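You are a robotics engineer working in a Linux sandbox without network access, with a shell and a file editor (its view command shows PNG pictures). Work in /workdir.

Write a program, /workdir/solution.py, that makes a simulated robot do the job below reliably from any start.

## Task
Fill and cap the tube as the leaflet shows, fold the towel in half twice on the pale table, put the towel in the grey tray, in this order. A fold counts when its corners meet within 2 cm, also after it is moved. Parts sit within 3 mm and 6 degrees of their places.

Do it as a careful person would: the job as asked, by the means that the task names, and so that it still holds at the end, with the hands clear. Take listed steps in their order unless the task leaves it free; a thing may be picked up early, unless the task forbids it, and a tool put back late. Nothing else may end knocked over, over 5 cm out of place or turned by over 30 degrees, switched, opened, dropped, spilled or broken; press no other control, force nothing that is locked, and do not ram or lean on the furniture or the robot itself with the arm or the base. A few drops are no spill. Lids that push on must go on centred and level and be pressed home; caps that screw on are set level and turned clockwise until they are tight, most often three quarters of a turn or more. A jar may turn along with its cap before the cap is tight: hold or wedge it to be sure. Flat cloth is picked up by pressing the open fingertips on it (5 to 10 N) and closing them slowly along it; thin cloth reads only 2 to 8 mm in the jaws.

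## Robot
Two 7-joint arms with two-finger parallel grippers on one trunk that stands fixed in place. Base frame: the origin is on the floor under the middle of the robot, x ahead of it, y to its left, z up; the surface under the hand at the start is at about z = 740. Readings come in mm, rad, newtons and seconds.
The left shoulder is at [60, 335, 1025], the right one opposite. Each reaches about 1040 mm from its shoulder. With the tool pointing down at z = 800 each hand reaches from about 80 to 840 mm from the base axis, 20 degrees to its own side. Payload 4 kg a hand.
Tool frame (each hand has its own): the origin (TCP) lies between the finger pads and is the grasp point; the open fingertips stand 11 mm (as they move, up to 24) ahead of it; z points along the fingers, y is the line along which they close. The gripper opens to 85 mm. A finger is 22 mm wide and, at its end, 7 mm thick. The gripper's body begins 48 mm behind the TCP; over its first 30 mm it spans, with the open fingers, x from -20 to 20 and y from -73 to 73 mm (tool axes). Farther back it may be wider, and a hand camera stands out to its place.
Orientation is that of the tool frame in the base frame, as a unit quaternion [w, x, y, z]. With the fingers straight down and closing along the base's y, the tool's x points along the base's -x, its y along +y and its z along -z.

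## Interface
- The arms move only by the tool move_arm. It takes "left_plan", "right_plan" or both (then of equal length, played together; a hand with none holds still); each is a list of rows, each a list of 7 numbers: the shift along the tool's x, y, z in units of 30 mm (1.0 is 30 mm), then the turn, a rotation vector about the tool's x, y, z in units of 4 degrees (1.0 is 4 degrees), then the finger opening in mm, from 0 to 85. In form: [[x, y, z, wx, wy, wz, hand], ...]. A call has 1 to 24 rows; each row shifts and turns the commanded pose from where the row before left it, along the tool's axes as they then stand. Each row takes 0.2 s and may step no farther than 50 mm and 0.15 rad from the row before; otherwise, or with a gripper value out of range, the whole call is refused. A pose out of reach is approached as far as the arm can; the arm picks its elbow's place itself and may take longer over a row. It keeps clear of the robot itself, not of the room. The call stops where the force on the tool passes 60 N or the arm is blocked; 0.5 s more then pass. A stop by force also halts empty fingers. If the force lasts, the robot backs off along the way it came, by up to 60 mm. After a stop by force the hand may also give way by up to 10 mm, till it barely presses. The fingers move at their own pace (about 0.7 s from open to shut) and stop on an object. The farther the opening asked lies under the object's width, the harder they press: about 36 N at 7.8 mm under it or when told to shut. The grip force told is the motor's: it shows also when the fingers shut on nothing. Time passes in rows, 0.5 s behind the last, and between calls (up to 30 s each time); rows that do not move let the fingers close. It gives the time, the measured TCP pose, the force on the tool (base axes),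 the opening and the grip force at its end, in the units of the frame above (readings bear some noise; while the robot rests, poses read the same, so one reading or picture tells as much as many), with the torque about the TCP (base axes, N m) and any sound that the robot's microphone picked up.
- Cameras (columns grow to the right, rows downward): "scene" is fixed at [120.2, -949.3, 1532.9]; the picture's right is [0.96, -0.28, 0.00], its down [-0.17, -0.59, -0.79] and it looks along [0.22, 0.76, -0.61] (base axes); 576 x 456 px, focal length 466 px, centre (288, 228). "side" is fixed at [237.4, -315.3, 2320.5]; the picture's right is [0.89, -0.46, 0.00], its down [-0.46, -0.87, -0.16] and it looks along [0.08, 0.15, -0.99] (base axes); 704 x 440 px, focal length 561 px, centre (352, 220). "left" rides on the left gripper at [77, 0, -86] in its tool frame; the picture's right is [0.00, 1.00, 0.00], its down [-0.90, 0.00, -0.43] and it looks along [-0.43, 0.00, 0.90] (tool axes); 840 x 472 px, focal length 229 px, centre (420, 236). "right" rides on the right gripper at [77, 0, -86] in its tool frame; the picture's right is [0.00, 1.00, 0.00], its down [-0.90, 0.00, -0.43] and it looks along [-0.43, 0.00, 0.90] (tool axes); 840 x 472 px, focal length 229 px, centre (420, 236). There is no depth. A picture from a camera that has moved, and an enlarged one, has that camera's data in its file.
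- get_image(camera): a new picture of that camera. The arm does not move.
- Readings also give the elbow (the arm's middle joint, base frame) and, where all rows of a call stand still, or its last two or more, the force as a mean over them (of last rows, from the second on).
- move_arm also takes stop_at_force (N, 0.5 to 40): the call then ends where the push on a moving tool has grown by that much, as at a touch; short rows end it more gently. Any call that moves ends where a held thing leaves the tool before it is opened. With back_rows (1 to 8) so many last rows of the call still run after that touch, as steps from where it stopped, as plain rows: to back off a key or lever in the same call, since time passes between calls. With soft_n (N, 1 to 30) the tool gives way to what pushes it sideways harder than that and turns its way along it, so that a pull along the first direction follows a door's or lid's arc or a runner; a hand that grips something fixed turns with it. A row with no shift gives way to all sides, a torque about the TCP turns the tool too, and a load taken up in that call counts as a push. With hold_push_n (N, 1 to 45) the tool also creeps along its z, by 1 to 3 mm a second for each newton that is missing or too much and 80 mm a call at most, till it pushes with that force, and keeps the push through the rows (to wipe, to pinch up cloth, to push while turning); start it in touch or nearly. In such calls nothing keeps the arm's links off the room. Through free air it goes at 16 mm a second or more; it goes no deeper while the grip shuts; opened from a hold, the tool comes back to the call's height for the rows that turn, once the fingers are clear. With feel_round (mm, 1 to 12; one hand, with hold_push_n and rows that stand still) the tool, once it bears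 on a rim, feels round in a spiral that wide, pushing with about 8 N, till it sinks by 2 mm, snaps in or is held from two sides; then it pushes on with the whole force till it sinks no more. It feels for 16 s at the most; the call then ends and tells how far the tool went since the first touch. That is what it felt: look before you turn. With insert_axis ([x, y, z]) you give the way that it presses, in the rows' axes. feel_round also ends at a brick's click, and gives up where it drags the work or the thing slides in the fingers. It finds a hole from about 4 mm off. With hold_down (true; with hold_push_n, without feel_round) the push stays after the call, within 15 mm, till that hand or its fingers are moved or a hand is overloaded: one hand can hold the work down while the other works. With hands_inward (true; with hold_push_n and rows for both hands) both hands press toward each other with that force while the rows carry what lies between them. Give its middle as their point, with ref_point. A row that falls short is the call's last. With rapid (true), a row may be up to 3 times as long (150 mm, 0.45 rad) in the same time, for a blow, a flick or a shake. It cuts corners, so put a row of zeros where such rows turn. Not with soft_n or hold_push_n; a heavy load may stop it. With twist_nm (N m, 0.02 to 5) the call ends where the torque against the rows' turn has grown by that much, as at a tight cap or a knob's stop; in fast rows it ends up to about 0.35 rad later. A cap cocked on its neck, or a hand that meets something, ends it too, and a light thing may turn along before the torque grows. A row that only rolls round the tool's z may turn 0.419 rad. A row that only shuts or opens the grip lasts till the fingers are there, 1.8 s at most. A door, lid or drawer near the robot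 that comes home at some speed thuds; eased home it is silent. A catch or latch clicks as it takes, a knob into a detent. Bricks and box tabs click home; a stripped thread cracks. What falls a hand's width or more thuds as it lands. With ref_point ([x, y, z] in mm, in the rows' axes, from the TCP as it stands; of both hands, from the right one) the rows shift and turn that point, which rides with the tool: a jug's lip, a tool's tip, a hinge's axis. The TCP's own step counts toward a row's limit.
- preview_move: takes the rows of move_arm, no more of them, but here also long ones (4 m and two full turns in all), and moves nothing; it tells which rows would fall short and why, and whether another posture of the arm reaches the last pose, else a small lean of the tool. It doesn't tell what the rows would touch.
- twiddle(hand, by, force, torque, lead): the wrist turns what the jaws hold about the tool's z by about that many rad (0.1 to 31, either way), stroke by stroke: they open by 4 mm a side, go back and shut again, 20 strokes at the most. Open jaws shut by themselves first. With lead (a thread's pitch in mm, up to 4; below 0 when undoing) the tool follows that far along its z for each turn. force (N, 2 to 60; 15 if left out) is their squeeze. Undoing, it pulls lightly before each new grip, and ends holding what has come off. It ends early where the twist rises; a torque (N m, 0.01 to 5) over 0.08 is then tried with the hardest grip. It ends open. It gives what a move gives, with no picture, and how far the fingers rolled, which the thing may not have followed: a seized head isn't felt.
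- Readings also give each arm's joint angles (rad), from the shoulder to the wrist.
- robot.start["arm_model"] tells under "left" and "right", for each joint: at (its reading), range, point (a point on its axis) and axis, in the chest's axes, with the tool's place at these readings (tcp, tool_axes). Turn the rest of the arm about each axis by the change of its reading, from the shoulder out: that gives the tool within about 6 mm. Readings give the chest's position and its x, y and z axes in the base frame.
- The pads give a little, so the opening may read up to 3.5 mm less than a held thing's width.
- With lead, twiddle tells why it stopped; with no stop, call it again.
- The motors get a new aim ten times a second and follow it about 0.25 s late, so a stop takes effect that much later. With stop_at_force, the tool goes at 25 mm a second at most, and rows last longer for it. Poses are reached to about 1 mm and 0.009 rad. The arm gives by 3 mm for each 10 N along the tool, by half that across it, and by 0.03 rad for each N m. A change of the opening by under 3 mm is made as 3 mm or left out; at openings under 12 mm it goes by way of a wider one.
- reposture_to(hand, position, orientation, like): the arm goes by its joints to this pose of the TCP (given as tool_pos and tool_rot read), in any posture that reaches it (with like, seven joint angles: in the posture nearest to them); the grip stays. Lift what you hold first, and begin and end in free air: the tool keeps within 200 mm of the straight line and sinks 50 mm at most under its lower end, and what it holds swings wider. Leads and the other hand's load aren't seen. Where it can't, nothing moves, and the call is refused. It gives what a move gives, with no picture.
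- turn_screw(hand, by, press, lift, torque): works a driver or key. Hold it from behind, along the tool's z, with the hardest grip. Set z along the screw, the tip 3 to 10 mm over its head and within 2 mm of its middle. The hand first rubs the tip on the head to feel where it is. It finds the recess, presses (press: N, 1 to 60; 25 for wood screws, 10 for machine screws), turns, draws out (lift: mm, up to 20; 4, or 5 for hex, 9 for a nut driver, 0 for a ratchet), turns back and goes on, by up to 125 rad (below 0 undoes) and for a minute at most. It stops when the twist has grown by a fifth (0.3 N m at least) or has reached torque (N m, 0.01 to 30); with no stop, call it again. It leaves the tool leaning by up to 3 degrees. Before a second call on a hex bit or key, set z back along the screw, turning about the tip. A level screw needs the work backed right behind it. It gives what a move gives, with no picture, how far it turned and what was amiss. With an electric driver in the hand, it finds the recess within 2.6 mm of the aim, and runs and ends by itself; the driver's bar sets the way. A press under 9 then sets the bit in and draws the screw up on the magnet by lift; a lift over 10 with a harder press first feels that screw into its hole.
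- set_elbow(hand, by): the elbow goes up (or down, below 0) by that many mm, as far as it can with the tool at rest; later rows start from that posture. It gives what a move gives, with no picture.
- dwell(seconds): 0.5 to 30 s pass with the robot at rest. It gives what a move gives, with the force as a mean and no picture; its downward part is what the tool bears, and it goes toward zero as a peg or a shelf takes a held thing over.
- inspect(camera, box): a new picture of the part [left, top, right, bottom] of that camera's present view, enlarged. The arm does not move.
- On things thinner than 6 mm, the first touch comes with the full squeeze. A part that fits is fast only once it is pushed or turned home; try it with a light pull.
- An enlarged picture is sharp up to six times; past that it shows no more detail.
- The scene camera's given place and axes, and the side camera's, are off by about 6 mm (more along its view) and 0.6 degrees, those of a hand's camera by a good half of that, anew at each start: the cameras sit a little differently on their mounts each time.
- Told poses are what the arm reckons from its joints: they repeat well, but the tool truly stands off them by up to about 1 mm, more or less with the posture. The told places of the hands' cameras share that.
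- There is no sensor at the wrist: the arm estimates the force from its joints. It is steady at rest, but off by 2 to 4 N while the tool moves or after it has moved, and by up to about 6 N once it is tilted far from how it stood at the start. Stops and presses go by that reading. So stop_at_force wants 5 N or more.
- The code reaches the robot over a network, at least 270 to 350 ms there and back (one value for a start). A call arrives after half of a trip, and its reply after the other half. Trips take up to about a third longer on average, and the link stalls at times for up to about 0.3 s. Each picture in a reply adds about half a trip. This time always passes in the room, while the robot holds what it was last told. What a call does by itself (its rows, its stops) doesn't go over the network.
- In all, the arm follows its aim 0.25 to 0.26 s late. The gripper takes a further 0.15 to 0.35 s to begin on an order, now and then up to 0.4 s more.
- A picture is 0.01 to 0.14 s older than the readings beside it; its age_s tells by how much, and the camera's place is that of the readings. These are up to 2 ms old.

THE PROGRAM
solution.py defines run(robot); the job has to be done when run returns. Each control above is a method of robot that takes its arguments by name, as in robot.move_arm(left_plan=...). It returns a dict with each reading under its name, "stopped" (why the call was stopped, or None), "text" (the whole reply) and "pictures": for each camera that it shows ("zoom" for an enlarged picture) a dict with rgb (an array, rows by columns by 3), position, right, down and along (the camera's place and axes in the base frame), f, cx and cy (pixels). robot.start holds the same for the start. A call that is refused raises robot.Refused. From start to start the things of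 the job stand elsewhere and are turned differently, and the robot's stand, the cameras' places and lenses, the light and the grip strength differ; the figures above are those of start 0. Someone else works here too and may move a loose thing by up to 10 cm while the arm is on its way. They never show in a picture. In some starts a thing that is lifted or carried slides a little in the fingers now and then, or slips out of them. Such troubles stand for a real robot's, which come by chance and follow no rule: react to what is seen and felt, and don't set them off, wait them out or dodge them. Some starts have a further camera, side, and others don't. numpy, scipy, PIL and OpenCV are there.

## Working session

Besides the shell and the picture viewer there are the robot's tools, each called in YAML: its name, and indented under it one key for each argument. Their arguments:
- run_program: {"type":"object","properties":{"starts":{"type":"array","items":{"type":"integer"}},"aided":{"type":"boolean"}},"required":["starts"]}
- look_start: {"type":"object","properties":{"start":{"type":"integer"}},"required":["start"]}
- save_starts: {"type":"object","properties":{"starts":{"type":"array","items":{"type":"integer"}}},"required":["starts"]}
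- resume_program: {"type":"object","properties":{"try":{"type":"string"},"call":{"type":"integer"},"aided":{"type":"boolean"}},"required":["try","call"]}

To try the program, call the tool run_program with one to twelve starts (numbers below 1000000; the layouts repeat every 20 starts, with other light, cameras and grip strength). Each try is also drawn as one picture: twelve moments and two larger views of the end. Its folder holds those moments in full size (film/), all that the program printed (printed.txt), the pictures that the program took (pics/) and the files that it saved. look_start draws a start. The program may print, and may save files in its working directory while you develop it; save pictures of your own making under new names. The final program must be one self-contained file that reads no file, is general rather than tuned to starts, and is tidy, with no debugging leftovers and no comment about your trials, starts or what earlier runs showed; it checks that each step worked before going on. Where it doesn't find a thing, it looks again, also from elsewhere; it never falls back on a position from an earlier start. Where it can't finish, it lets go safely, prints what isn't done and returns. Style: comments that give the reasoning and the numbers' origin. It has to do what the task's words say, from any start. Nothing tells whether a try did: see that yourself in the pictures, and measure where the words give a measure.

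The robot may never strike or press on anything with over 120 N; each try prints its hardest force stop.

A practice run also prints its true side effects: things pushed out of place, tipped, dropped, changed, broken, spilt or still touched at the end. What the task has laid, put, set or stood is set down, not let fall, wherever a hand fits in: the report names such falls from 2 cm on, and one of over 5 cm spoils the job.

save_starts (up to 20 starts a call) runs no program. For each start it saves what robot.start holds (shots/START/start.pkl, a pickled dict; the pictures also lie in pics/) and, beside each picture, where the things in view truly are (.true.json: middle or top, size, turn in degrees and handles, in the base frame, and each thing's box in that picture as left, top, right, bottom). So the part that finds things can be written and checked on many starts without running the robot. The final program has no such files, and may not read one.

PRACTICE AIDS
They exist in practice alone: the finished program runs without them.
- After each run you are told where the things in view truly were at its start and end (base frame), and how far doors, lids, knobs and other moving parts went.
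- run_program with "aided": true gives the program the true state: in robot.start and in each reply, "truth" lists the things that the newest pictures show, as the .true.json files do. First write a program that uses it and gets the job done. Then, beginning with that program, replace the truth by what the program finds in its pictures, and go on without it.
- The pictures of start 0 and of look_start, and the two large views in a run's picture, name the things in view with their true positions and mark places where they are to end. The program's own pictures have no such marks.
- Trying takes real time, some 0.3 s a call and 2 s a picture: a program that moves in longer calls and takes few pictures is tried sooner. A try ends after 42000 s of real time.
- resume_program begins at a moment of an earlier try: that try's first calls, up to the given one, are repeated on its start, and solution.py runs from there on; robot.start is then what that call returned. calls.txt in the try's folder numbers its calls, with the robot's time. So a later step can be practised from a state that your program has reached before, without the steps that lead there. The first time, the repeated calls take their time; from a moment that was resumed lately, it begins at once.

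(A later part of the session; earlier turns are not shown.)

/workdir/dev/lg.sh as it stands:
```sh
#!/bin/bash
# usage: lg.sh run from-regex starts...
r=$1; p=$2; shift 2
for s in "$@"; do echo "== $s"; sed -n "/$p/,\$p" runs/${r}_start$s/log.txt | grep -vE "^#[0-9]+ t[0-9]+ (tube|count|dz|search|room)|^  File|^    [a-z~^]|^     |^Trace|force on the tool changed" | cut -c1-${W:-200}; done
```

```bash
cd /workdir && ls src dev runs | head -100 && wc -l src/*.py && cat src/g_towel.py
```

```text
dev:
base.py
base0.py
calls.py
cloth0.py
e2.py
e3.py
e4.py
g_towel_017.py
jr.py
kin.py
lg.sh
mont.py
q1.py
q10.py
q11.py
q12.py
q13.py
q14.py
q15.py
q2.py
q3.py
q4.py
q5.py
q6.py
q7.py
q8.py
q9.py
showlog.py
t0.py
t1.py
tv.py
vis.py
x14.py
x15.py
x18.py
x19.py
xbase.py

runs:
007_start0
007_start1
007_start3
007_start4
007_start6
007_start7
007_start8
007_start9
008_start0
009_start0
009_start1
009_start14
009_start16
009_start2
009_start4
010_start0
010_start1
010_start10
010_start14
010_start16
010_start2
010_start4
010_start7
012_start1
012_start12
012_start16
012_start18
012_start19
012_start2
012_start7
012_start8
013_start0
013_start1
013_start13
013_start16
013_start18
013_start5
013_start8
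014_start0
014_start1
014_start10
014_start16
014_start18
014_start2
014_start3
014_start4
014_start5
014_start7
014_start9
015_start0
015_start14
015_start17
015_start2
015_start4
015_start7
015_start8
016_start0
016_start14
016_start2
016_start4
  104 src/a_geom.py
  165 src/b_view.py
  225 src/c_parts.py
  128 src/d_arms.py
  492 src/e_tube.py
  119 src/f_cloth.py
  419 src/g_towel.py
   55 src/zdev.py
 1707 total

# ---------------------------------------------------------------- folding the towel

LONG, SHORT = 453.0, 280.0  # the towel's sides
LAYER = 5.0  # how much higher each layer of cloth lies
LEFT, AHEAD = np.array([0.0, 1.0]), np.array([1.0, 0.0])
INSET = 15.0  # from the side edge to the middle of a finger that pinches a corner
BITE = 35.0  # how much cloth a pinch draws up between the pads
SPRING = 23.0  # how far from the fingers the edge lies once that loop has fallen flat again
PARKED = {"left": (400, 260, 1070), "right": (420, -450, 1070)}


class Amiss(Exception):
    """The towel does not lie or hang as the next step needs it."""


def tips_at(xy, height, yaw, lean=(0, 0)):
    """The pose that has the shut fingertips, where the cloth leaves them, so high over the table."""
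    pose = Pose(at(xy, TABLE + height), yaw, lean)
    return pose.but(by=-finger_reach(4) * pose.axes[:, 2])


def nearest_yaw(yaw, near):
    return yaw + 180 * round((near - yaw) / 180)


class TowelJob:
    def __init__(self, arms, board, tube):
        self.arms, self.board, self.tube = arms, board, tube
        self.tray = self.leaflet = None
        self.far = self.left = None  # the x and y of the far left corner of the place for folding

    # -- looking

    def hover(self, hand, spot, z, yaw):
        """Takes a hand over a spot and looks."""
        here = self.arms.pose(hand)
        self.go({hand: [here.but(z=max(here.p[2], min(z, 960))), Pose(at(spot, z), yaw)]})
        self.arms.raise_elbow(hand)
        return self.arms.look(hand)

    def locate_tray(self, yaw):
        for spot in ([self.tray.centre] if self.tray else []) + [(430, -470), (430, -370), (430, -570)]:
            view = self.hover("right", spot, 1070, yaw)
            tray = find_tray(view)
            if tray and length(tray.centre - spot) > 60:
                view = self.hover("right", tray.centre, 1070, yaw)
                tray = find_tray(view)
            if tray:
                self.tray = tray
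                return view
        raise Failed("the tray was not found")

    def survey(self):
        """Finds the tray, and by it how the right camera sits, then the room for folding."""
        self.park("left", 90)
        sightings = [(self.locate_tray(yaw), np.c_[self.tray.corners, [TRAY_RIM] * 4]) for yaw in (-20, -200, -110)]
        self.arms.mount["right"] = camera_mount(sightings)
        self.tray = find_tray(sightings[-1][0]) or self.tray
        note('mount', self.arms.mount["right"], self.tray.centre, self.tray.half, heading(self.tray.axes[0]))
        for spot in ((470, -160), (540, -130), (400, -200)):
            view = self.hover("right", spot, 1080, -90)
            self.leaflet = rising_line(view, view.blue, 530, 800, 0.04)
            if self.leaflet:
                break
        else:
            raise Failed("the leaflet behind the towel was not found")
        # The hand is 146 mm wide, and its fingers stay 23 mm inside the towel's edge.
        self.left = min(self.board.corners[:, 1].min() - 15, self.tube.foot[1] - 125, 130)
        foot, normal = self.leaflet
        self.far = min(555, *((foot @ normal - y * normal[1]) / normal[0] - 50 for y in (self.left, self.left - 280)))
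        note('lane', self.far, self.left, foot, normal)

    def clearance(self, pose):
        """Between the hand, its fingers open, and the leaflet, tube, tray and board."""
        points = pose.to_base(HAND_SHAPE)
        z = points[:, 2]
        foot, normal = self.leaflet
        return min(0.85 * ((foot - points[:, :2]) @ normal + 0.6 * (z - TABLE)).min(),  # it leans back by 31 degrees
                   np.maximum(np.linalg.norm(points[:, :2] - self.tube.foot[:2], axis=1) - Cap.RADIUS, z - 960).min() - 10,
                   np.maximum(self.tray.distance(points), z - TRAY_RIM).min(),
                   np.maximum(self.board.distance(points), z - BOARD - 4).min() + 10)

    # -- moving

    def go(self, ways, step=45.0):
        if not self.arms.move(ways, step):
            note('@SHORT', self.arms.now["stopped"])
            raise Amiss(self.arms.now["stopped"] or "a pose was out of reach")

    def both(self, way, step=45.0):
        self.go(dict(zip(HANDS, map(list, zip(*way)))), step)

    def rest(self):
        """Lets what hangs from the hands stop swinging."""
        self.arms.now = self.arms.robot.dwell(seconds=1.5)

    def span(self):
        return length(np.subtract(*(self.arms.pose(hand).to_base([0, 0, finger_reach(4)]) for hand in HANDS)))

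    def park(self, hand, yaw):
        here = self.arms.pose(hand)
        self.go({hand: [here.but(z=max(here.p[2], 1040)), Pose(PARKED[hand], yaw)]})
        self.arms.raise_elbow(hand)

    def reach_over(self, grips, opening):
        """One hand after the other comes to stand over its grip."""
        for hand in sorted(grips, reverse=True):
            self.arms.opening[hand] = opening
            self.go({hand: [grips[hand].but(z=np.clip(self.arms.pose(hand).p[2], 860, 1040)), grips[hand].but(z=860)]})

    def pinch(self, grips, opening, layers=1, push=6):
        """Presses the open fingertips on the cloth and closes them slowly along it."""
        touch = finger_reach(opening) - finger_reach(4) + 3 * layers + 1
        self.arms.opening.update({hand: opening for hand in grips})
        self.go({hand: [grip.but(by=(0, 0, touch + above)) for above in (30, 8, 0)] for hand, grip in grips.items()}, 30)
        steps = [*np.arange(opening, 11, -12), 0]
        for _ in range(3):  # the call may end before the fingers are shut
            self.arms.fingers(list(grips), steps, hold_push_n=push)
            widest = max(grips, key=self.arms.width)
            if self.arms.width(widest) < 13 or self.arms.now[widest + "_gripper_force"] > 15:
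                break
            steps = [step for step in steps if step < self.arms.width(widest) - 3]
        note('@pinched', *grips)
        self.arms.move({hand: self.arms.pose(hand).but(by=(0, 0, 35)) for hand in grips}, 20)
        if layers > 1: note('@lifted', *grips)
        return all(self.arms.width(hand) > 1.2 for hand in grips)

    def let_go(self, hands, opening=40):
        self.arms.fingers(hands, [opening])
        self.go({hand: self.arms.pose(hand).but(by=(0, 0, 80)) for hand in hands}, 25)

    # -- taking hold

    def tip_grip(self, hand, tip, near_yaw):
        """The fingers come down on either side of a tip and gather it between them."""
        low, high = (5, 290) if hand == "left" else (-290, -5)
        grips = [(tips_at(tip.p + depth * tip.inward, 0, yaw), abs(askew) / 10 + depth / 10 + abs(yaw - near_yaw) / 90)
                 for depth in (25, 35, 45) for askew in (0, -15, 15, -30, 30)
                 for yaw in heading(tip.inward) + askew + 180 * np.arange(-2, 3) if low <= yaw <= high]
        able = [(pose, cost + strain(hand, pose) + max(0, 25 - self.clearance(pose)) / 5) for pose, cost in grips
                if self.clearance(pose) > 6 and strain(hand, pose) < 3]
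        return min(able, key=lambda pair: pair[1], default=[None])[0]

    def take_tip(self, hand, tips, near_yaw):
        """Takes the first of these tips that the hand can get at."""
        tip = next((tip for tip in tips if self.tip_grip(hand, tip, near_yaw)), None)
        for _ in range(4):
            grip = tip and self.tip_grip(hand, tip, near_yaw)
            if not grip:
                break
            self.reach_over({hand: grip}, 70)
            expected, tip = tip, Outline(self.arms.look(hand), CLOTH + 4).tip_near(tip.p, 40)
            grip = tip and self.tip_grip(hand, tip, grip.yaw)
            note('tip', tip)
            if grip and length(tip.p - expected.p) < 20 and self.pinch({hand: grip}, 70):
                return
        raise Amiss("a tip of the towel could not be taken")

    @staticmethod
    def hem_grip(tip, edge, near_yaw, run=INSET, lean=0):
        """One finger stands 10 mm outside the given edge, so far from its corner, the other on
        the cloth. The hand may lean away from the corner."""
        point, along = tip.p + run * tip.edges[edge], tip.edges[edge]
        if run > 60:  # farther off, the edge may have curved away
            point, along = tip.sides[edge][run], unit(tip.sides[edge][run + 10] - tip.sides[edge][run - 30])
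        inward = left_of(along) * (-1 if edge else 1)
        return tips_at(point + (BITE - 22.5) * inward, 0, nearest_yaw(heading(along), near_yaw), -lean * along)

    def take_corners(self, corners):
        """corners gives each hand a tip, the edge to pinch it by and about the wrist's yaw."""
        for _ in range(3):
            self.reach_over({hand: self.hem_grip(*corner) for hand, corner in corners.items()}, 45)
            for hand, (tip, edge, yaw) in corners.items():
                seen = Outline(self.arms.look(hand)).tip_near(tip.p, 30)
                note('corner', hand, seen)
                if seen is None or abs(seen.angle - 90) > 40:
                    raise Amiss("a corner is not where it was")
                corners[hand] = seen, edge, yaw
            grips = {hand: self.hem_grip(*corner) for hand, corner in corners.items()}
            if min(map(self.clearance, grips.values())) < 3:
                raise Amiss("there is no room for the hand at a corner")
            if self.pinch(grips, 45):
                return
            self.let_go(list(grips), 45)
        raise Amiss("a corner of the towel could not be taken")

    # -- spreading

    def overlook(self, z, next_yaw):
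        """The towel's outline from above, with the left hand out of the way."""
        self.park("left", next_yaw)
        return Outline(self.hover("right", (self.far - 110, self.left - 180), 1060, -90), z)

    def lay_tail(self, yaw):
        """Hung from a corner, the towel's lowest point is the opposite one. It is laid out as a
        tail to the left. Returns the tips at its end."""
        x, y = self.far - 170, self.left - 50
        here = self.arms.pose("right")
        self.go({"right": [here.but(z=max(here.p[2], 950)), Pose([x, y - 60, 1290], yaw, (20, 15)), Pose([x, y, 1310], yaw, (20, 20))]}, 35)
        self.rest()
        self.go({"right": [Pose([x, y - 90, 1260], yaw, (15, 12)), Pose([x, y - 380, 1020], yaw)]}, 35)
        outline = Outline(self.hover("left", (x + 20, y - 70), 1030, 150), CLOTH + 4)
        end = max(outline.points[:, 1].max() - 60, y - 190)  # a shorter tail did not hang from a corner
        return sorted((tip for tip in outline.tips if tip.p[1] > end), key=lambda tip: -tip.p[1])

    def lay_flaps(self, yaw):
        """With the diagonal held, the other two corners hang down as flaps. They are laid out
        ahead, short of the tray."""
        left = self.left + 10
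        right = np.clip(self.tray.corners[:, 1].max() + 70, left - 390, left - 310)

        def poses(x, height, lean=0):  # near its shoulder the right hand has to lean
            return tips_at((x, left), height, 90), tips_at((x, right), height, yaw, (lean, 0))

        self.both([poses(self.far - 150, 290), poses(self.far - 10, 330)], 35)
        self.rest()
        note('@diagonal', left - right)
        self.both([poses(self.far, 300), poses(self.far - 110, 220), poses(self.far - 230, 85, -20), poses(self.far - 265, 45, -25)], 30)

    def flap_grips(self, outline):
        """For both hands: on the corner of the right flap, and on its long hem where that lies single."""
        for tip in sorted(outline.tips, key=lambda tip: -tip.p[0]):
            if tip.clean and tip.p[1] < self.left - 170 and 75 < heading(tip.edges[0]) < 145:
                corner = self.hem_grip(tip, 0, -270)
                for run in range(min(tip.runs[0] - 35, 200), 149, -10):
                    # The camera is between the hands; each degree of lean makes 2 mm of room for it.
                    grip = self.hem_grip(tip, 0, 90, run, (206 - run) / 2)
                    if min(self.clearance(corner), self.clearance(grip)) > 6 and strain("left", grip) < 3:
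                        return {"left": grip, "right": corner}
        return None

    def lay_sheet(self):
        """Nothing lay across the held stretch of hem, so the short hem hangs straight under the
        right hand. The rest gathers under the left one."""
        span, near = self.span(), self.far - SHORT + 10
        aside = max(0, 191 - span) / 2

        def poses(x, height, lean=0):
            return [tips_at((x, self.left - 90), height, 90, (lean, -aside)),
                    tips_at((x, self.left - 90 - span), height, -270, (lean, 0))]

        self.both([poses(near + 170, 250), poses(near + 130, 420)], 35)
        self.rest()
        note('@long', span)
        self.both([poses(near + 40, 330, -10), poses(near - 30, 275, -20), poses(near + 70, 232, -10),
                   poses(near + 235, 50), poses(near + 255, 14, -15)], 28)
        self.let_go(HANDS)

    @staticmethod
    def short_hem(outline):
        """What take_corners needs for a short hem that lies open, or None."""
        for a in outline.tips:
            for b in outline.tips:
                along = unit(b.p - a.p)
                if (abs(length(a.p - b.p) - SHORT) < 20 and min(along @ a.edges[0], -along @ b.edges[1]) > 0.95
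                        and max(abs(a.angle - 90), abs(b.angle - 90)) < 25):
                    left, right = sorted([(a, 0), (b, 1)], key=lambda corner: corner[0].p[0] - corner[0].p[1])
                    way = heading(right[0].p - left[0].p)
                    return {"left": (*left, way + 180), "right": (*right, way - 180)}
        return None

    def spread(self):
        """From any heap to both hands on the corners of a short hem. Returns the way that its
        outside faces once the hands are side by side."""
        outline = self.overlook(CLOTH + 7, 120)
        middle = outline.points.mean(axis=0)
        self.take_tip("right", sorted(outline.tips, key=lambda tip: -length(tip.p - middle)), -70)
        # A flap may come to hang over the diagonal, or behind the other one. Turning the wrist
        # changes how the towel falls.
        for tail_yaw, flap_yaw in TURNS:
            self.take_tip("left", self.lay_tail(tail_yaw), 90)
            self.lay_flaps(flap_yaw)
            self.let_go(["left"], 50)
            outline = Outline(self.hover("left", (self.far - 150, self.left - 100), 1030, 150))
            note('@flaps', tail_yaw, *[t for t in outline.tips if t.p[0] > 380])
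            if self.flap_grips(outline):
                break
            self.park("left", 120)
        else:
            raise Amiss("no flap came to lie open")
        self.let_go(["right"], 50)
        grips = self.flap_grips(self.overlook(CLOTH, 120))
        if not grips:
            raise Amiss("the flap has closed up")
        self.reach_over(grips, 45)
        if not self.pinch(grips, 45):
            raise Amiss("the long hem could not be taken")
        self.lay_sheet()
        outline = self.overlook(CLOTH, 180)
        note('@sheet', *[t for t in outline.tips if t.p[1] < self.left - 220])
        corners = self.short_hem(outline)
        if not corners:
            raise Amiss("the short hem did not come to lie open")
        self.take_corners(corners)
        return AHEAD if corners["left"][1] else -AHEAD

    # -- folding

    def first_fold(self, out):
        """Lifts the held hem till the towel hangs free, lays half of it out from the lower hem
        on, and brings the held hem back onto that. `out` is the way that both then face."""
        half, free, span = LONG / 2, LONG - BITE + 5, self.span()  # free is what hangs from the fingertips
        landing = np.array([self.far - 130, self.left - 170]) + half / 2 * out
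        across = LEFT

        def poses(back, height, lean=(0, 0)):
            return [tips_at(landing - back * out + side * span / 2 * across, height, heading(across) + turned, lean)
                    for side, turned in ((1, 0), (-1, -360))]

        # The hands swing round to stand side by side while the towel comes off the table.
        here = [self.arms.pose(hand) for hand in HANDS]
        middle, way = (here[0].p + here[1].p)[:2] / 2, here[0].yaw
        goal = landing - 80 * out
        self.both([[tips_at(middle + share * (goal - middle) + side * span / 2 * toward(yaw), 120 + 260 * share, yaw + turned)
                    for side, turned in ((1, 0), (-1, -360))]
                   for share in (0, 0.2, 0.4, 0.6, 0.8, 1) for yaw in [way + share * (90 - way)]], 30)
        hang = 28 * out  # for the arms to reach that high
        self.both([poses(-45, free + 18, hang)], 25)
        self.rest()
        note('@hanging')
        # A hem that comes straight down tucks itself under. So it glides in, and is dragged a little.
        self.both([poses(0, free, hang), poses(60, free - 18, hang), poses(half + 40, free - half + 5)], 22)
        reach = half - SPRING

        def arc(angle):
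            a = np.radians(angle)
            return half - reach * np.sin(a) ** 1.3, MODE['drop'] + (free - half) * np.cos(a) ** 1.3

        self.both([poses(*arc(a)) for a in (15, 30, 45)], 25)
        ends = []
        for hand, side in zip(HANDS, (1, -1)):
            tip = Outline(self.arms.look(hand)).tip_near(landing + side * SHORT / 2 * across, 90)
            note('@landed', hand, tip)
            if tip is None:
                raise Amiss("the lower hem did not land flat")
            ends.append(tip.p)
        landing, across = np.mean(ends, axis=0), unit(ends[0] - ends[1])
        out = left_of(across) * np.sign(left_of(across) @ out)
        self.both([poses(*arc(a)) for a in (60, 72, 82, 89.99)], 15)
        note('@down')
        self.let_go(HANDS)
        note('@FOLD1')
        if DEV:
            for hand in HANDS: self.arms.look(hand)

    def second_fold(self):
        """Lifted by its middle line, the towel hangs with its halves together, and is laid down so."""
        corners = self.overlook(CLOTH + LAYER, 180).corners
        note('corners', *corners)
        ends = corners[[1, 2]], corners[[0, 3]]  # near and far, each with its left corner first
        middles = [end.mean(axis=0) for end in ends]
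        ahead = unit(middles[1] - middles[0])
        grips = {hand: tips_at(middle + side * (INSET + 3) * ahead, 0, nearest_yaw(heading(end[0] - end[1]) + 90, side * 180))
                 for hand, middle, end, side in zip(HANDS, middles, ends, (1, -1))}
        opening = MODE['mid']
        self.reach_over(grips, opening)
        if DEV:
            for hand in HANDS: self.arms.look(hand)
        if not self.pinch(grips, opening, 2, 8):
            raise Amiss("the middle line could not be taken")
        way, free = -left_of(ahead), (SHORT - opening) / 2 + 5

        def poses(along, height, lean=0):
            return [tips_at(grip.p[:2] + (along - 100) * way, height, grip.yaw, -lean * way) for grip in grips.values()]

        self.both([poses(100, free + 25), poses(-45, free + 22)], 15)
        self.rest()
        note('@hanging')
        self.both([poses(0, free), poses(50, free - 15), poses(free + 15, 45), poses(free + 45, 22)], 15)
        note('@down')
        self.let_go(HANDS, 45)
        note('@FOLD2')

    def put_in_tray(self):
        """Takes the packet by its far end, and lays it along the tray."""
        corners = self.overlook(CLOTH + 2 * LAYER, 180).corners
        note('corners', *corners)
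        end, other = corners[[0, 3]].mean(axis=0), corners[[1, 2]].mean(axis=0)
        inward = unit(other - end)
        if DEV:
            self.hover("right", other + [30, 0], 900, -180)
        self.locate_tray(-90)
        opening, lean = 65, MODE['scoop']
        grip = tips_at(end + (opening / 2 - 10) * inward, 0, nearest_yaw(heading(inward) + 90, -90), lean * inward)
        self.reach_over({"right": grip}, opening)
        if not self.pinch({"right": grip}, opening, 4, 10):
            raise Amiss("the folded towel could not be taken")
        ahead, size = self.tray.axes[0], length(other - end)
        yaw, free = heading(ahead) - 90, size - 45
        self.go({"right": [tips_at(end + 40 * inward, 120, grip.yaw), tips_at(end + 110 * inward, free + 60, grip.yaw)]}, 20)
        note('@hanging')

        def pose(along, height, lean=0):
            return tips_at(self.tray.centre + along * ahead, height, yaw, lean * ahead)

        self.go({"right": [pose(-150, free + 60, -15), pose(-190, free + 25, -20)]}, 25)
        self.rest()
        self.go({"right": [pose(-130, free + 5, -15), pose(-60, free - 20), pose(size / 2 - 55, 60, -10), pose(size / 2 - 35, 28, -20)]}, 15)
        note('@down')
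        self.let_go(["right"], 55)
        note('@TRAY')
        if DEV:
            self.hover("right", self.tray.centre, 1000, -90)

    def run(self):
        self.survey()
        for _ in range(ROUNDS):
            try:
                self.first_fold(self.spread())
                break
            except Amiss as trouble:
                note('@AMISS', trouble)
                self.arms.fingers(HANDS, [60])
                self.arms.move({hand: self.arms.pose(hand).but(z=max(self.arms.pose(hand).p[2], 950)) for hand in HANDS})
        else:
            return
        self.second_fold()
        self.put_in_tray()
```

```bash
cd /workdir && cat src/zdev.py dev/x19.py
```

```text
# ================= dev wrapper
import pickle, traceback, time
class Rec:
    def __init__(s, robot):
        s.r=robot; s.start=robot.start; s.log=[]; s.n=0; s.last=robot.start; s.truth=robot.start.get('truth',[]); s.Refused=robot.Refused; s.f=open('log.txt','w'); s.t0=time.time()
    def __getattr__(s,name):
        def call(**kw):
            r=getattr(s.r,name)(**kw); s.n+=1
            if 'time_s' in r: s.last=r
            s.truth=r.get('truth',s.truth)
            s.log.append((name,kw,{k:v for k,v in r.items() if k!='pictures'}))
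            for cam,p in (r.get('pictures') or {}).items():
                nm='%03d_%s'%(s.n,cam if cam!='zoom' else kw['camera']+'z'); cv2.imwrite(nm+'.png',p['rgb'][...,::-1])
                pickle.dump(dict({k:v for k,v in p.items() if k!='rgb'},truth=s.truth,state={k:v for k,v in s.last.items() if k not in('pictures','truth','text')}),open(nm+'.pkl','wb'))
            extra=[l for l in r.get('text','').split('\n') if l and not l.startswith(('left_','right_','chest','time_s','left joints','right joints'))] if name in('move_arm','reposture_to','set_elbow') else []
            if extra: print('   #%d'%s.n,' / '.join(e[:170] for e in extra),file=s.f,flush=True)
            return r
        return call
def fmt(a):
    if isinstance(a,Tip): return '<%d,%d a%d r%d/%d%s>'%(*a.p.round(),a.angle,*a.runs,' C' if a.clean else '')
    if isinstance(a,Part):
        nm,h={'Shuttle':('practice shuttle',42.5),'HeldShuttle':('practice shuttle',42.5),'Tube':('clear tube',89.5),'Cap':('pull cap',13.5)}[type(a).__name__]
        c=a.foot+h*a.axis; T=[t for t in REC.truth if t['name']==nm]; o='%s t%.1f'%(c.round(1),a.tilt)+(' seen%s'%a.shares.round(1) if hasattr(a,'shares') else '')
        if T:
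            t=min(T,key=lambda t:length(c-t['centre'])); o+=' ERR %s t%d'%((c-t['centre']).round(1),t['tilt'])
        return o
    if isinstance(a,(np.ndarray,float)): return str(np.round(a,1))
    if isinstance(a,str) and 'time_s' in a: return ''
    return str(a)
def note(*a):
    try: _note(*a)
    except Exception as e: print('noteerr',repr(e),a,file=REC.f,flush=True)
def _note(*a):
    L=REC.last; o='#%d t%.0f '%(REC.n,L['time_s'])+' '.join(map(fmt,a))
    if a[0] in('inserted','end','touch','felt','hooked','drawn','levelled','push','eased','open','LOST','tube down','tube gripped'):
        T=[t for t in REC.truth if t['name']=='clear tube']
        o+=' tcp%s F%s w%s'%(L['left_tool_pos'],L['left_force'],L['left_grip_width'])
        if T:
            c=np.array(T[0]['centre']); o+=' tube%s t%d'%(c.astype(int),T[0]['tilt'])
            o+=''.join(' %s%s t%d'%(t['name'][:2],(np.array(t['centre'])-[c[0],c[1],0]).astype(int),t['tilt']) for t in REC.truth if t['name'] in(('practice shuttle','pull cap') if a[0] in('inserted','end','LOST') else ('pull cap',)) and (a[0]=='LOST' or length((t['centre']-c)[:2])<30))
    if str(a[0])[0]=='@':
        T=[t for t in REC.truth if t['name']=='towel']
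        if T: o+=' | '+' '.join('%d,%d,%d'%(c[0],c[1],c[2]-743) for c in T[0]['own_corners'])
        if a[0] in('@pinched','@lifted','@down','@opened','@hanging','@SHORT'):
            o+=' | '+' '.join('%s %d,%d,%d w%.1f'%(h[0],*(np.round(L[h+'_tool_pos'])-[0,0,767]),L[h+'_grip_width']) for h in HANDS if h in [x for x in a if isinstance(x,str)] or a[0] in('@down','@hanging','@SHORT'))
    print(o,file=REC.f,flush=True)
DEV=True
def run(robot):
    global REC
    REC=Rec(robot)
    try: job(REC)
    except Exception as e:
        print('EXC',repr(e)); traceback.print_exc(file=REC.f)
    finally: pickle.dump(REC.log,open('log.pkl','wb')); REC.f.flush()
def job(robot):
    global TURNS, MODE, ROUNDS
    g=int(robot.start['left_tool_pos'][0]*10)%4; h=int(robot.start['left_tool_pos'][2]*10)
    TURNS=[(-80,-90),(-170,-90),(-260,-270)]; ROUNDS=1
    MODE=dict(drop=14,mid=(45,60)[g//2],scoop=(0,15)[h%2])
    note('MODE',MODE)
    arms=Arms(robot)
    arms.go("right", Pose([400, -400, 1080], -10))
    tj=TubeJob(arms); tj.survey(); tj.stand_tube()
    TowelJob(arms,tj.board,tj.tube).run()
```

run_program:
  starts: [0,1,2,3,7,14]
  aided: true

```text
start 0: the program ran to its end; ended at 180 s after 72 calls; force stops 0; side effects: none; picture: runs/019_start0/film.png
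truly, at the start (base frame, mm): clear tube middle [503.0, 201.0, 837.0], turned -99.0 degrees; practice shuttle middle [294.0, 255.0, 790.0], turned 95.0 degrees; practice shuttle middle [372.0, 285.0, 790.0], turned -165.0 degrees; practice shuttle middle [462.0, 306.0, 790.0], turned -138.0 degrees; practice shuttle middle [403.0, 163.0, 790.0], turned 95.0 degrees; pull cap middle [299.0, 153.0, 761.0], turned 95.0 degrees; towel middle [338.0, -124.0, 761.0], its own corners [[247.0, -118.0, 743.0], [323.0, -68.0, 743.0], [306.0, -39.0, 774.0], [440.0, -260.0, 754.0]], 25% lying open; pale table top [615.0, -125.0, 740.0], turned -90.0 degrees; grey tray top [419.0, -487.0, 744.0], turned 91.0 degrees; shuttle board middle [398.0, 213.0, 746.0], turned -85.0 degrees; tube leaflet middle [743.0, -179.0, 873.0], turned -89.0 degrees
truly, at the end (base frame, mm): clear tube middle [503.0, 201.0, 837.0], turned -99.0 degrees; practice shuttle middle [294.0, 255.0, 790.0], turned 95.0 degrees; practice shuttle middle [372.0, 285.0, 790.0], turned -165.0 degrees; practice shuttle middle [462.0, 306.0, 790.0], turned -138.0 degrees; practice shuttle middle [403.0, 163.0, 790.0], turned 95.0 degrees; pull cap middle [299.0, 153.0, 761.0], turned 95.0 degrees; towel middle [416.0, -35.0, 750.0], its own corners [[297.0, 47.0, 743.0], [396.0, -15.0, 743.0], [594.0, -207.0, 743.0], [322.0, -223.0, 743.0]], 63% lying open; pale table top [615.0, -125.0, 740.0], turned -90.0 degrees; grey tray top [419.0, -487.0, 744.0], turned 91.0 degrees; tube leaflet middle [743.0, -179.0, 873.0], turned -89.0 degrees; grey tray middle [419.0, -487.0, 755.0], turned -89.0 degrees

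start 1: the program ran to its end; ended at 259 s after 106 calls; force stops 0; side effects: none; picture: runs/019_start1/film.png
truly, at the start (base frame, mm): clear tube middle [470.0, 105.0, 835.0], turned -22.0 degrees; practice shuttle middle [287.0, 327.0, 790.0], turned -119.0 degrees; practice shuttle middle [401.0, 281.0, 790.0], turned 83.0 degrees; practice shuttle middle [497.0, 331.0, 787.0], turned -146.0 degrees; practice shuttle middle [388.0, 180.0, 790.0], turned 83.0 degrees; pull cap middle [285.0, 192.0, 761.0], turned 83.0 degrees; towel middle [370.0, -163.0, 762.0], its own corners [[273.0, -147.0, 744.0], [350.0, -103.0, 744.0], [354.0, -79.0, 764.0], [448.0, -313.0, 751.0]], 27% lying open; pale table top [615.0, -125.0, 740.0], turned -90.0 degrees; grey tray top [384.0, -503.0, 744.0], turned 90.0 degrees; shuttle board middle [394.0, 230.0, 746.0], turned -97.0 degrees
truly, at the end (base frame, mm): clear tube middle [480.0, 167.0, 837.0], turned -22.0 degrees; practice shuttle middle [287.0, 327.0, 790.0], turned -119.0 degrees; practice shuttle middle [401.0, 281.0, 790.0], turned 83.0 degrees; practice shuttle middle [497.0, 331.0, 787.0], turned -146.0 degrees; practice shuttle middle [388.0, 180.0, 790.0], turned 83.0 degrees; pull cap middle [285.0, 192.0, 761.0], turned 83.0 degrees; towel middle [341.0, -156.0, 748.0], its own corners [[492.0, -16.0, 747.0], [250.0, 85.0, 753.0], [475.0, -301.0, 743.0], [274.0, -399.0, 780.0]], 61% lying open; pale table top [615.0, -125.0, 740.0], turned -90.0 degrees; grey tray top [384.0, -503.0, 744.0], turned 90.0 degrees; grey tray middle [384.0, -503.0, 755.0], turned -90.0 degrees; shuttle board middle [394.0, 230.0, 746.0], turned -97.0 degrees

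start 2: the program ran to its end; ended at 171 s after 66 calls; force stops 0; side effects: none; picture: runs/019_start2/film.png
truly, at the start (base frame, mm): clear tube middle [493.0, 159.0, 837.0], turned -95.0 degrees; practice shuttle middle [299.0, 277.0, 790.0], turned 85.0 degrees; practice shuttle middle [392.0, 299.0, 790.0], turned 143.0 degrees; practice shuttle middle [498.0, 261.0, 790.0], turned 85.0 degrees; practice shuttle middle [390.0, 167.0, 790.0], turned 85.0 degrees; pull cap middle [293.0, 115.0, 759.0], turned -92.0 degrees; towel middle [391.0, -144.0, 762.0], its own corners [[302.0, -143.0, 743.0], [372.0, -91.0, 744.0], [358.0, -55.0, 769.0], [507.0, -269.0, 758.0]], 26% lying open; pale table top [615.0, -125.0, 740.0], turned -90.0 degrees; grey tray top [400.0, -482.0, 744.0], turned 91.0 degrees; shuttle board middle [394.0, 217.0, 746.0], turned -95.0 degrees; grey tray middle [400.0, -482.0, 755.0], turned -89.0 degrees
truly, at the end (base frame, mm): clear tube middle [493.0, 159.0, 837.0], turned -95.0 degrees; practice shuttle middle [299.0, 277.0, 790.0], turned 85.0 degrees; practice shuttle middle [392.0, 299.0, 790.0], turned 143.0 degrees; practice shuttle middle [498.0, 261.0, 790.0], turned 85.0 degrees; practice shuttle middle [390.0, 167.0, 790.0], turned 85.0 degrees; pull cap middle [293.0, 115.0, 759.0], turned -92.0 degrees; towel middle [410.0, -90.0, 751.0], its own corners [[255.0, -67.0, 743.0], [422.0, 43.0, 751.0], [581.0, -241.0, 743.0], [331.0, -248.0, 743.0]], 58% lying open; pale table top [615.0, -125.0, 740.0], turned -90.0 degrees; grey tray top [400.0, -482.0, 744.0], turned 91.0 degrees; tube leaflet middle [751.0, -83.0, 873.0], turned -108.0 degrees; grey tray middle [400.0, -482.0, 755.0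], turned -89.0 degrees; shuttle board middle [394.0, 217.0, 746.0], turned -95.0 degrees

start 3: the program ran to its end; ended at 110 s after 50 calls; force stops 0; side effects: none; picture: runs/019_start3/film.png
truly, at the start (base frame, mm): clear tube middle [545.0, 127.0, 837.0], turned -50.0 degrees; practice shuttle middle [357.0, 282.0, 790.0], turned 83.0 degrees; practice shuttle middle [486.0, 328.0, 787.0], turned -88.0 degrees; practice shuttle middle [556.0, 256.0, 790.0], turned 83.0 degrees; practice shuttle middle [443.0, 168.0, 790.0], turned 83.0 degrees; pull cap middle [340.0, 181.0, 761.0], turned 83.0 degrees; towel middle [452.0, -79.0, 762.0], its own corners [[365.0, -63.0, 743.0], [446.0, -25.0, 744.0], [437.0, 15.0, 770.0], [530.0, -229.0, 764.0]], 26% lying open; pale table top [665.0, -125.0, 740.0], turned -90.0 degrees; grey tray top [427.0, -510.0, 744.0], turned 88.0 degrees; shuttle board middle [450.0, 217.0, 746.0], turned -97.0 degrees
truly, at the end (base frame, mm): clear tube middle [545.0, 127.0, 837.0], turned -50.0 degrees; practice shuttle middle [357.0, 282.0, 790.0], turned 83.0 degrees; practice shuttle middle [486.0, 328.0, 787.0], turned -88.0 degrees; practice shuttle middle [556.0, 256.0, 790.0], turned 83.0 degrees; practice shuttle middle [443.0, 168.0, 790.0], turned 83.0 degrees; pull cap middle [340.0, 181.0, 761.0], turned 83.0 degrees; towel middle [411.0, -324.0, 760.0], its own corners [[325.0, -196.0, 743.0], [471.0, -172.0, 743.0], [401.0, -368.0, 748.0], [359.0, -490.0, 747.0]], 35% lying open; pale table top [665.0, -125.0, 740.0], turned -90.0 degrees; grey tray top [427.0, -510.0, 744.0], turned 88.0 degrees; grey tray middle [427.0, -510.0, 755.0], turned -92.0 degrees; tube leaflet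 middle [834.0, -24.0, 873.0], turned -93.0 degrees

start 7: the program ran to its end; ended at 225 s after 89 calls; force stops 0; side effects: none; picture: runs/019_start7/film.png
truly, at the start (base frame, mm): clear tube middle [546.0, 216.0, 837.0], turned -94.0 degrees; practice shuttle middle [338.0, 304.0, 790.0], turned 64.0 degrees; practice shuttle middle [450.0, 326.0, 790.0], turned 86.0 degrees; practice shuttle middle [567.0, 379.0, 787.0], turned -90.0 degrees; practice shuttle middle [443.0, 224.0, 790.0], turned 86.0 degrees; pull cap middle [340.0, 172.0, 760.0], turned 28.0 degrees; towel middle [477.0, -116.0, 760.0], its own corners [[382.0, -133.0, 743.0], [436.0, -62.0, 743.0], [434.0, -35.0, 759.0], [619.0, -211.0, 752.0]], 27% lying open; pale table top [665.0, -75.0, 740.0], turned -90.0 degrees; grey tray top [473.0, -445.0, 744.0], turned 91.0 degrees; shuttle board middle [446.0, 274.0, 746.0], turned -94.0 degrees
truly, at the end (base frame, mm): clear tube middle [546.0, 216.0, 837.0], turned -94.0 degrees; practice shuttle middle [338.0, 304.0, 790.0], turned 64.0 degrees; practice shuttle middle [450.0, 326.0, 790.0], turned 86.0 degrees; practice shuttle middle [567.0, 379.0, 787.0], turned -90.0 degrees; practice shuttle middle [443.0, 224.0, 790.0], turned 86.0 degrees; pull cap middle [340.0, 172.0, 760.0], turned 28.0 degrees; towel middle [414.0, -17.0, 752.0], its own corners [[299.0, 101.0, 743.0], [408.0, -16.0, 745.0], [589.0, -192.0, 743.0], [331.0, -212.0, 743.0]], 63% lying open; pale table top [665.0, -75.0, 740.0], turned -90.0 degrees; grey tray top [473.0, -445.0, 744.0], turned 91.0 degrees; shuttle board middle [446.0, 274.0, 746.0], turned -94.0 degrees; tube leaflet middle [798.0, -35.0, 873.0], turned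 -91.0 degrees

start 14: the program ran to its end; ended at 241 s after 105 calls; force stops 0; side effects: none; picture: runs/019_start14/film.png
truly, at the start (base frame, mm): clear tube middle [449.0, 117.0, 835.0], turned 77.0 degrees; practice shuttle middle [269.0, 289.0, 790.0], turned 89.0 degrees; practice shuttle middle [356.0, 329.0, 790.0], turned 60.0 degrees; practice shuttle middle [465.0, 318.0, 790.0], turned -156.0 degrees; practice shuttle middle [359.0, 235.0, 790.0], turned -160.0 degrees; pull cap middle [264.0, 187.0, 761.0], turned 89.0 degrees; towel middle [480.0, -132.0, 762.0], its own corners [[391.0, -133.0, 743.0], [465.0, -79.0, 743.0], [443.0, -48.0, 774.0], [597.0, -256.0, 751.0]], 25% lying open; pale table top [615.0, -125.0, 740.0], turned -90.0 degrees; grey tray top [387.0, -486.0, 744.0], turned 90.0 degrees; shuttle board middle [368.0, 235.0, 746.0], turned -91.0 degrees; tube leaflet middle [684.0, -75.0, 873.0], turned -79.0 degrees
truly, at the end (base frame, mm): clear tube middle [450.0, 185.0, 837.0], turned 77.0 degrees; practice shuttle middle [269.0, 289.0, 790.0], turned 89.0 degrees; practice shuttle middle [356.0, 329.0, 790.0], turned 60.0 degrees; practice shuttle middle [465.0, 318.0, 790.0], turned -156.0 degrees; practice shuttle middle [359.0, 235.0, 790.0], turned -160.0 degrees; pull cap middle [264.0, 187.0, 761.0], turned 89.0 degrees; towel middle [361.0, -53.0, 751.0], its own corners [[256.0, 29.0, 745.0], [370.0, -13.0, 744.0], [527.0, -228.0, 743.0], [296.0, -239.0, 744.0]], 62% lying open; pale table top [615.0, -125.0, 740.0], turned -90.0 degrees; grey tray top [387.0, -486.0, 744.0], turned 90.0 degrees; shuttle board middle [368.0, 235.0, 746.0], turned -91.0 degrees; tube leaflet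 middle [684.0, -75.0, 873.0], turned -79.0 degrees
```

```bash
cd /workdir && W=200 dev/lg.sh 019 '@|GAP|EXC|corner|lane|Error|tip' 0 1 2 3 7 14
```

```text
== 0
== 1
== 2
== 3
== 7
== 14
```

```bash
cd /workdir && cat dev/lg.sh; ls runs | tail -12; ls runs/019_start0 | head -50; cat runs/019_start0/printed.txt
```

```text
#!/bin/bash
# usage: lg.sh run from-regex starts...
r=$1; p=$2; shift 2
for s in "$@"; do echo "== $s"; sed -n "/$p/,\$p" runs/${r}_start$s/log.txt | grep -vE "^#[0-9]+ t[0-9]+ (tube|count|dz|search|room)|^  File|^    [a-z~^]|^     |^Trace|force on the tool changed" | cut -c1-${W:-200}; done
018_start18
018_start2
018_start3
018_start6
018_start7
018_start8
019_start0
019_start1
019_start14
019_start2
019_start3
019_start7
002_left.pkl
002_left.png
004_left.pkl
004_left.png
006_left.pkl
006_left.png
008_left.pkl
008_left.png
010_left.pkl
010_left.png
011_leftz.pkl
011_leftz.png
014_right.pkl
014_right.png
017_right.pkl
017_right.png
019_right.pkl
019_right.png
021_right.pkl
021_right.png
025_right.pkl
025_right.png
027_right.pkl
027_right.png
035_left.pkl
035_left.png
037_left.pkl
037_left.png
047_left.pkl
047_left.png
052_right.pkl
052_right.png
068_right.pkl
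068_right.png
calls.txt
film
film.png
log.pkl
log.txt
pics
printed.txt
solution.py
```

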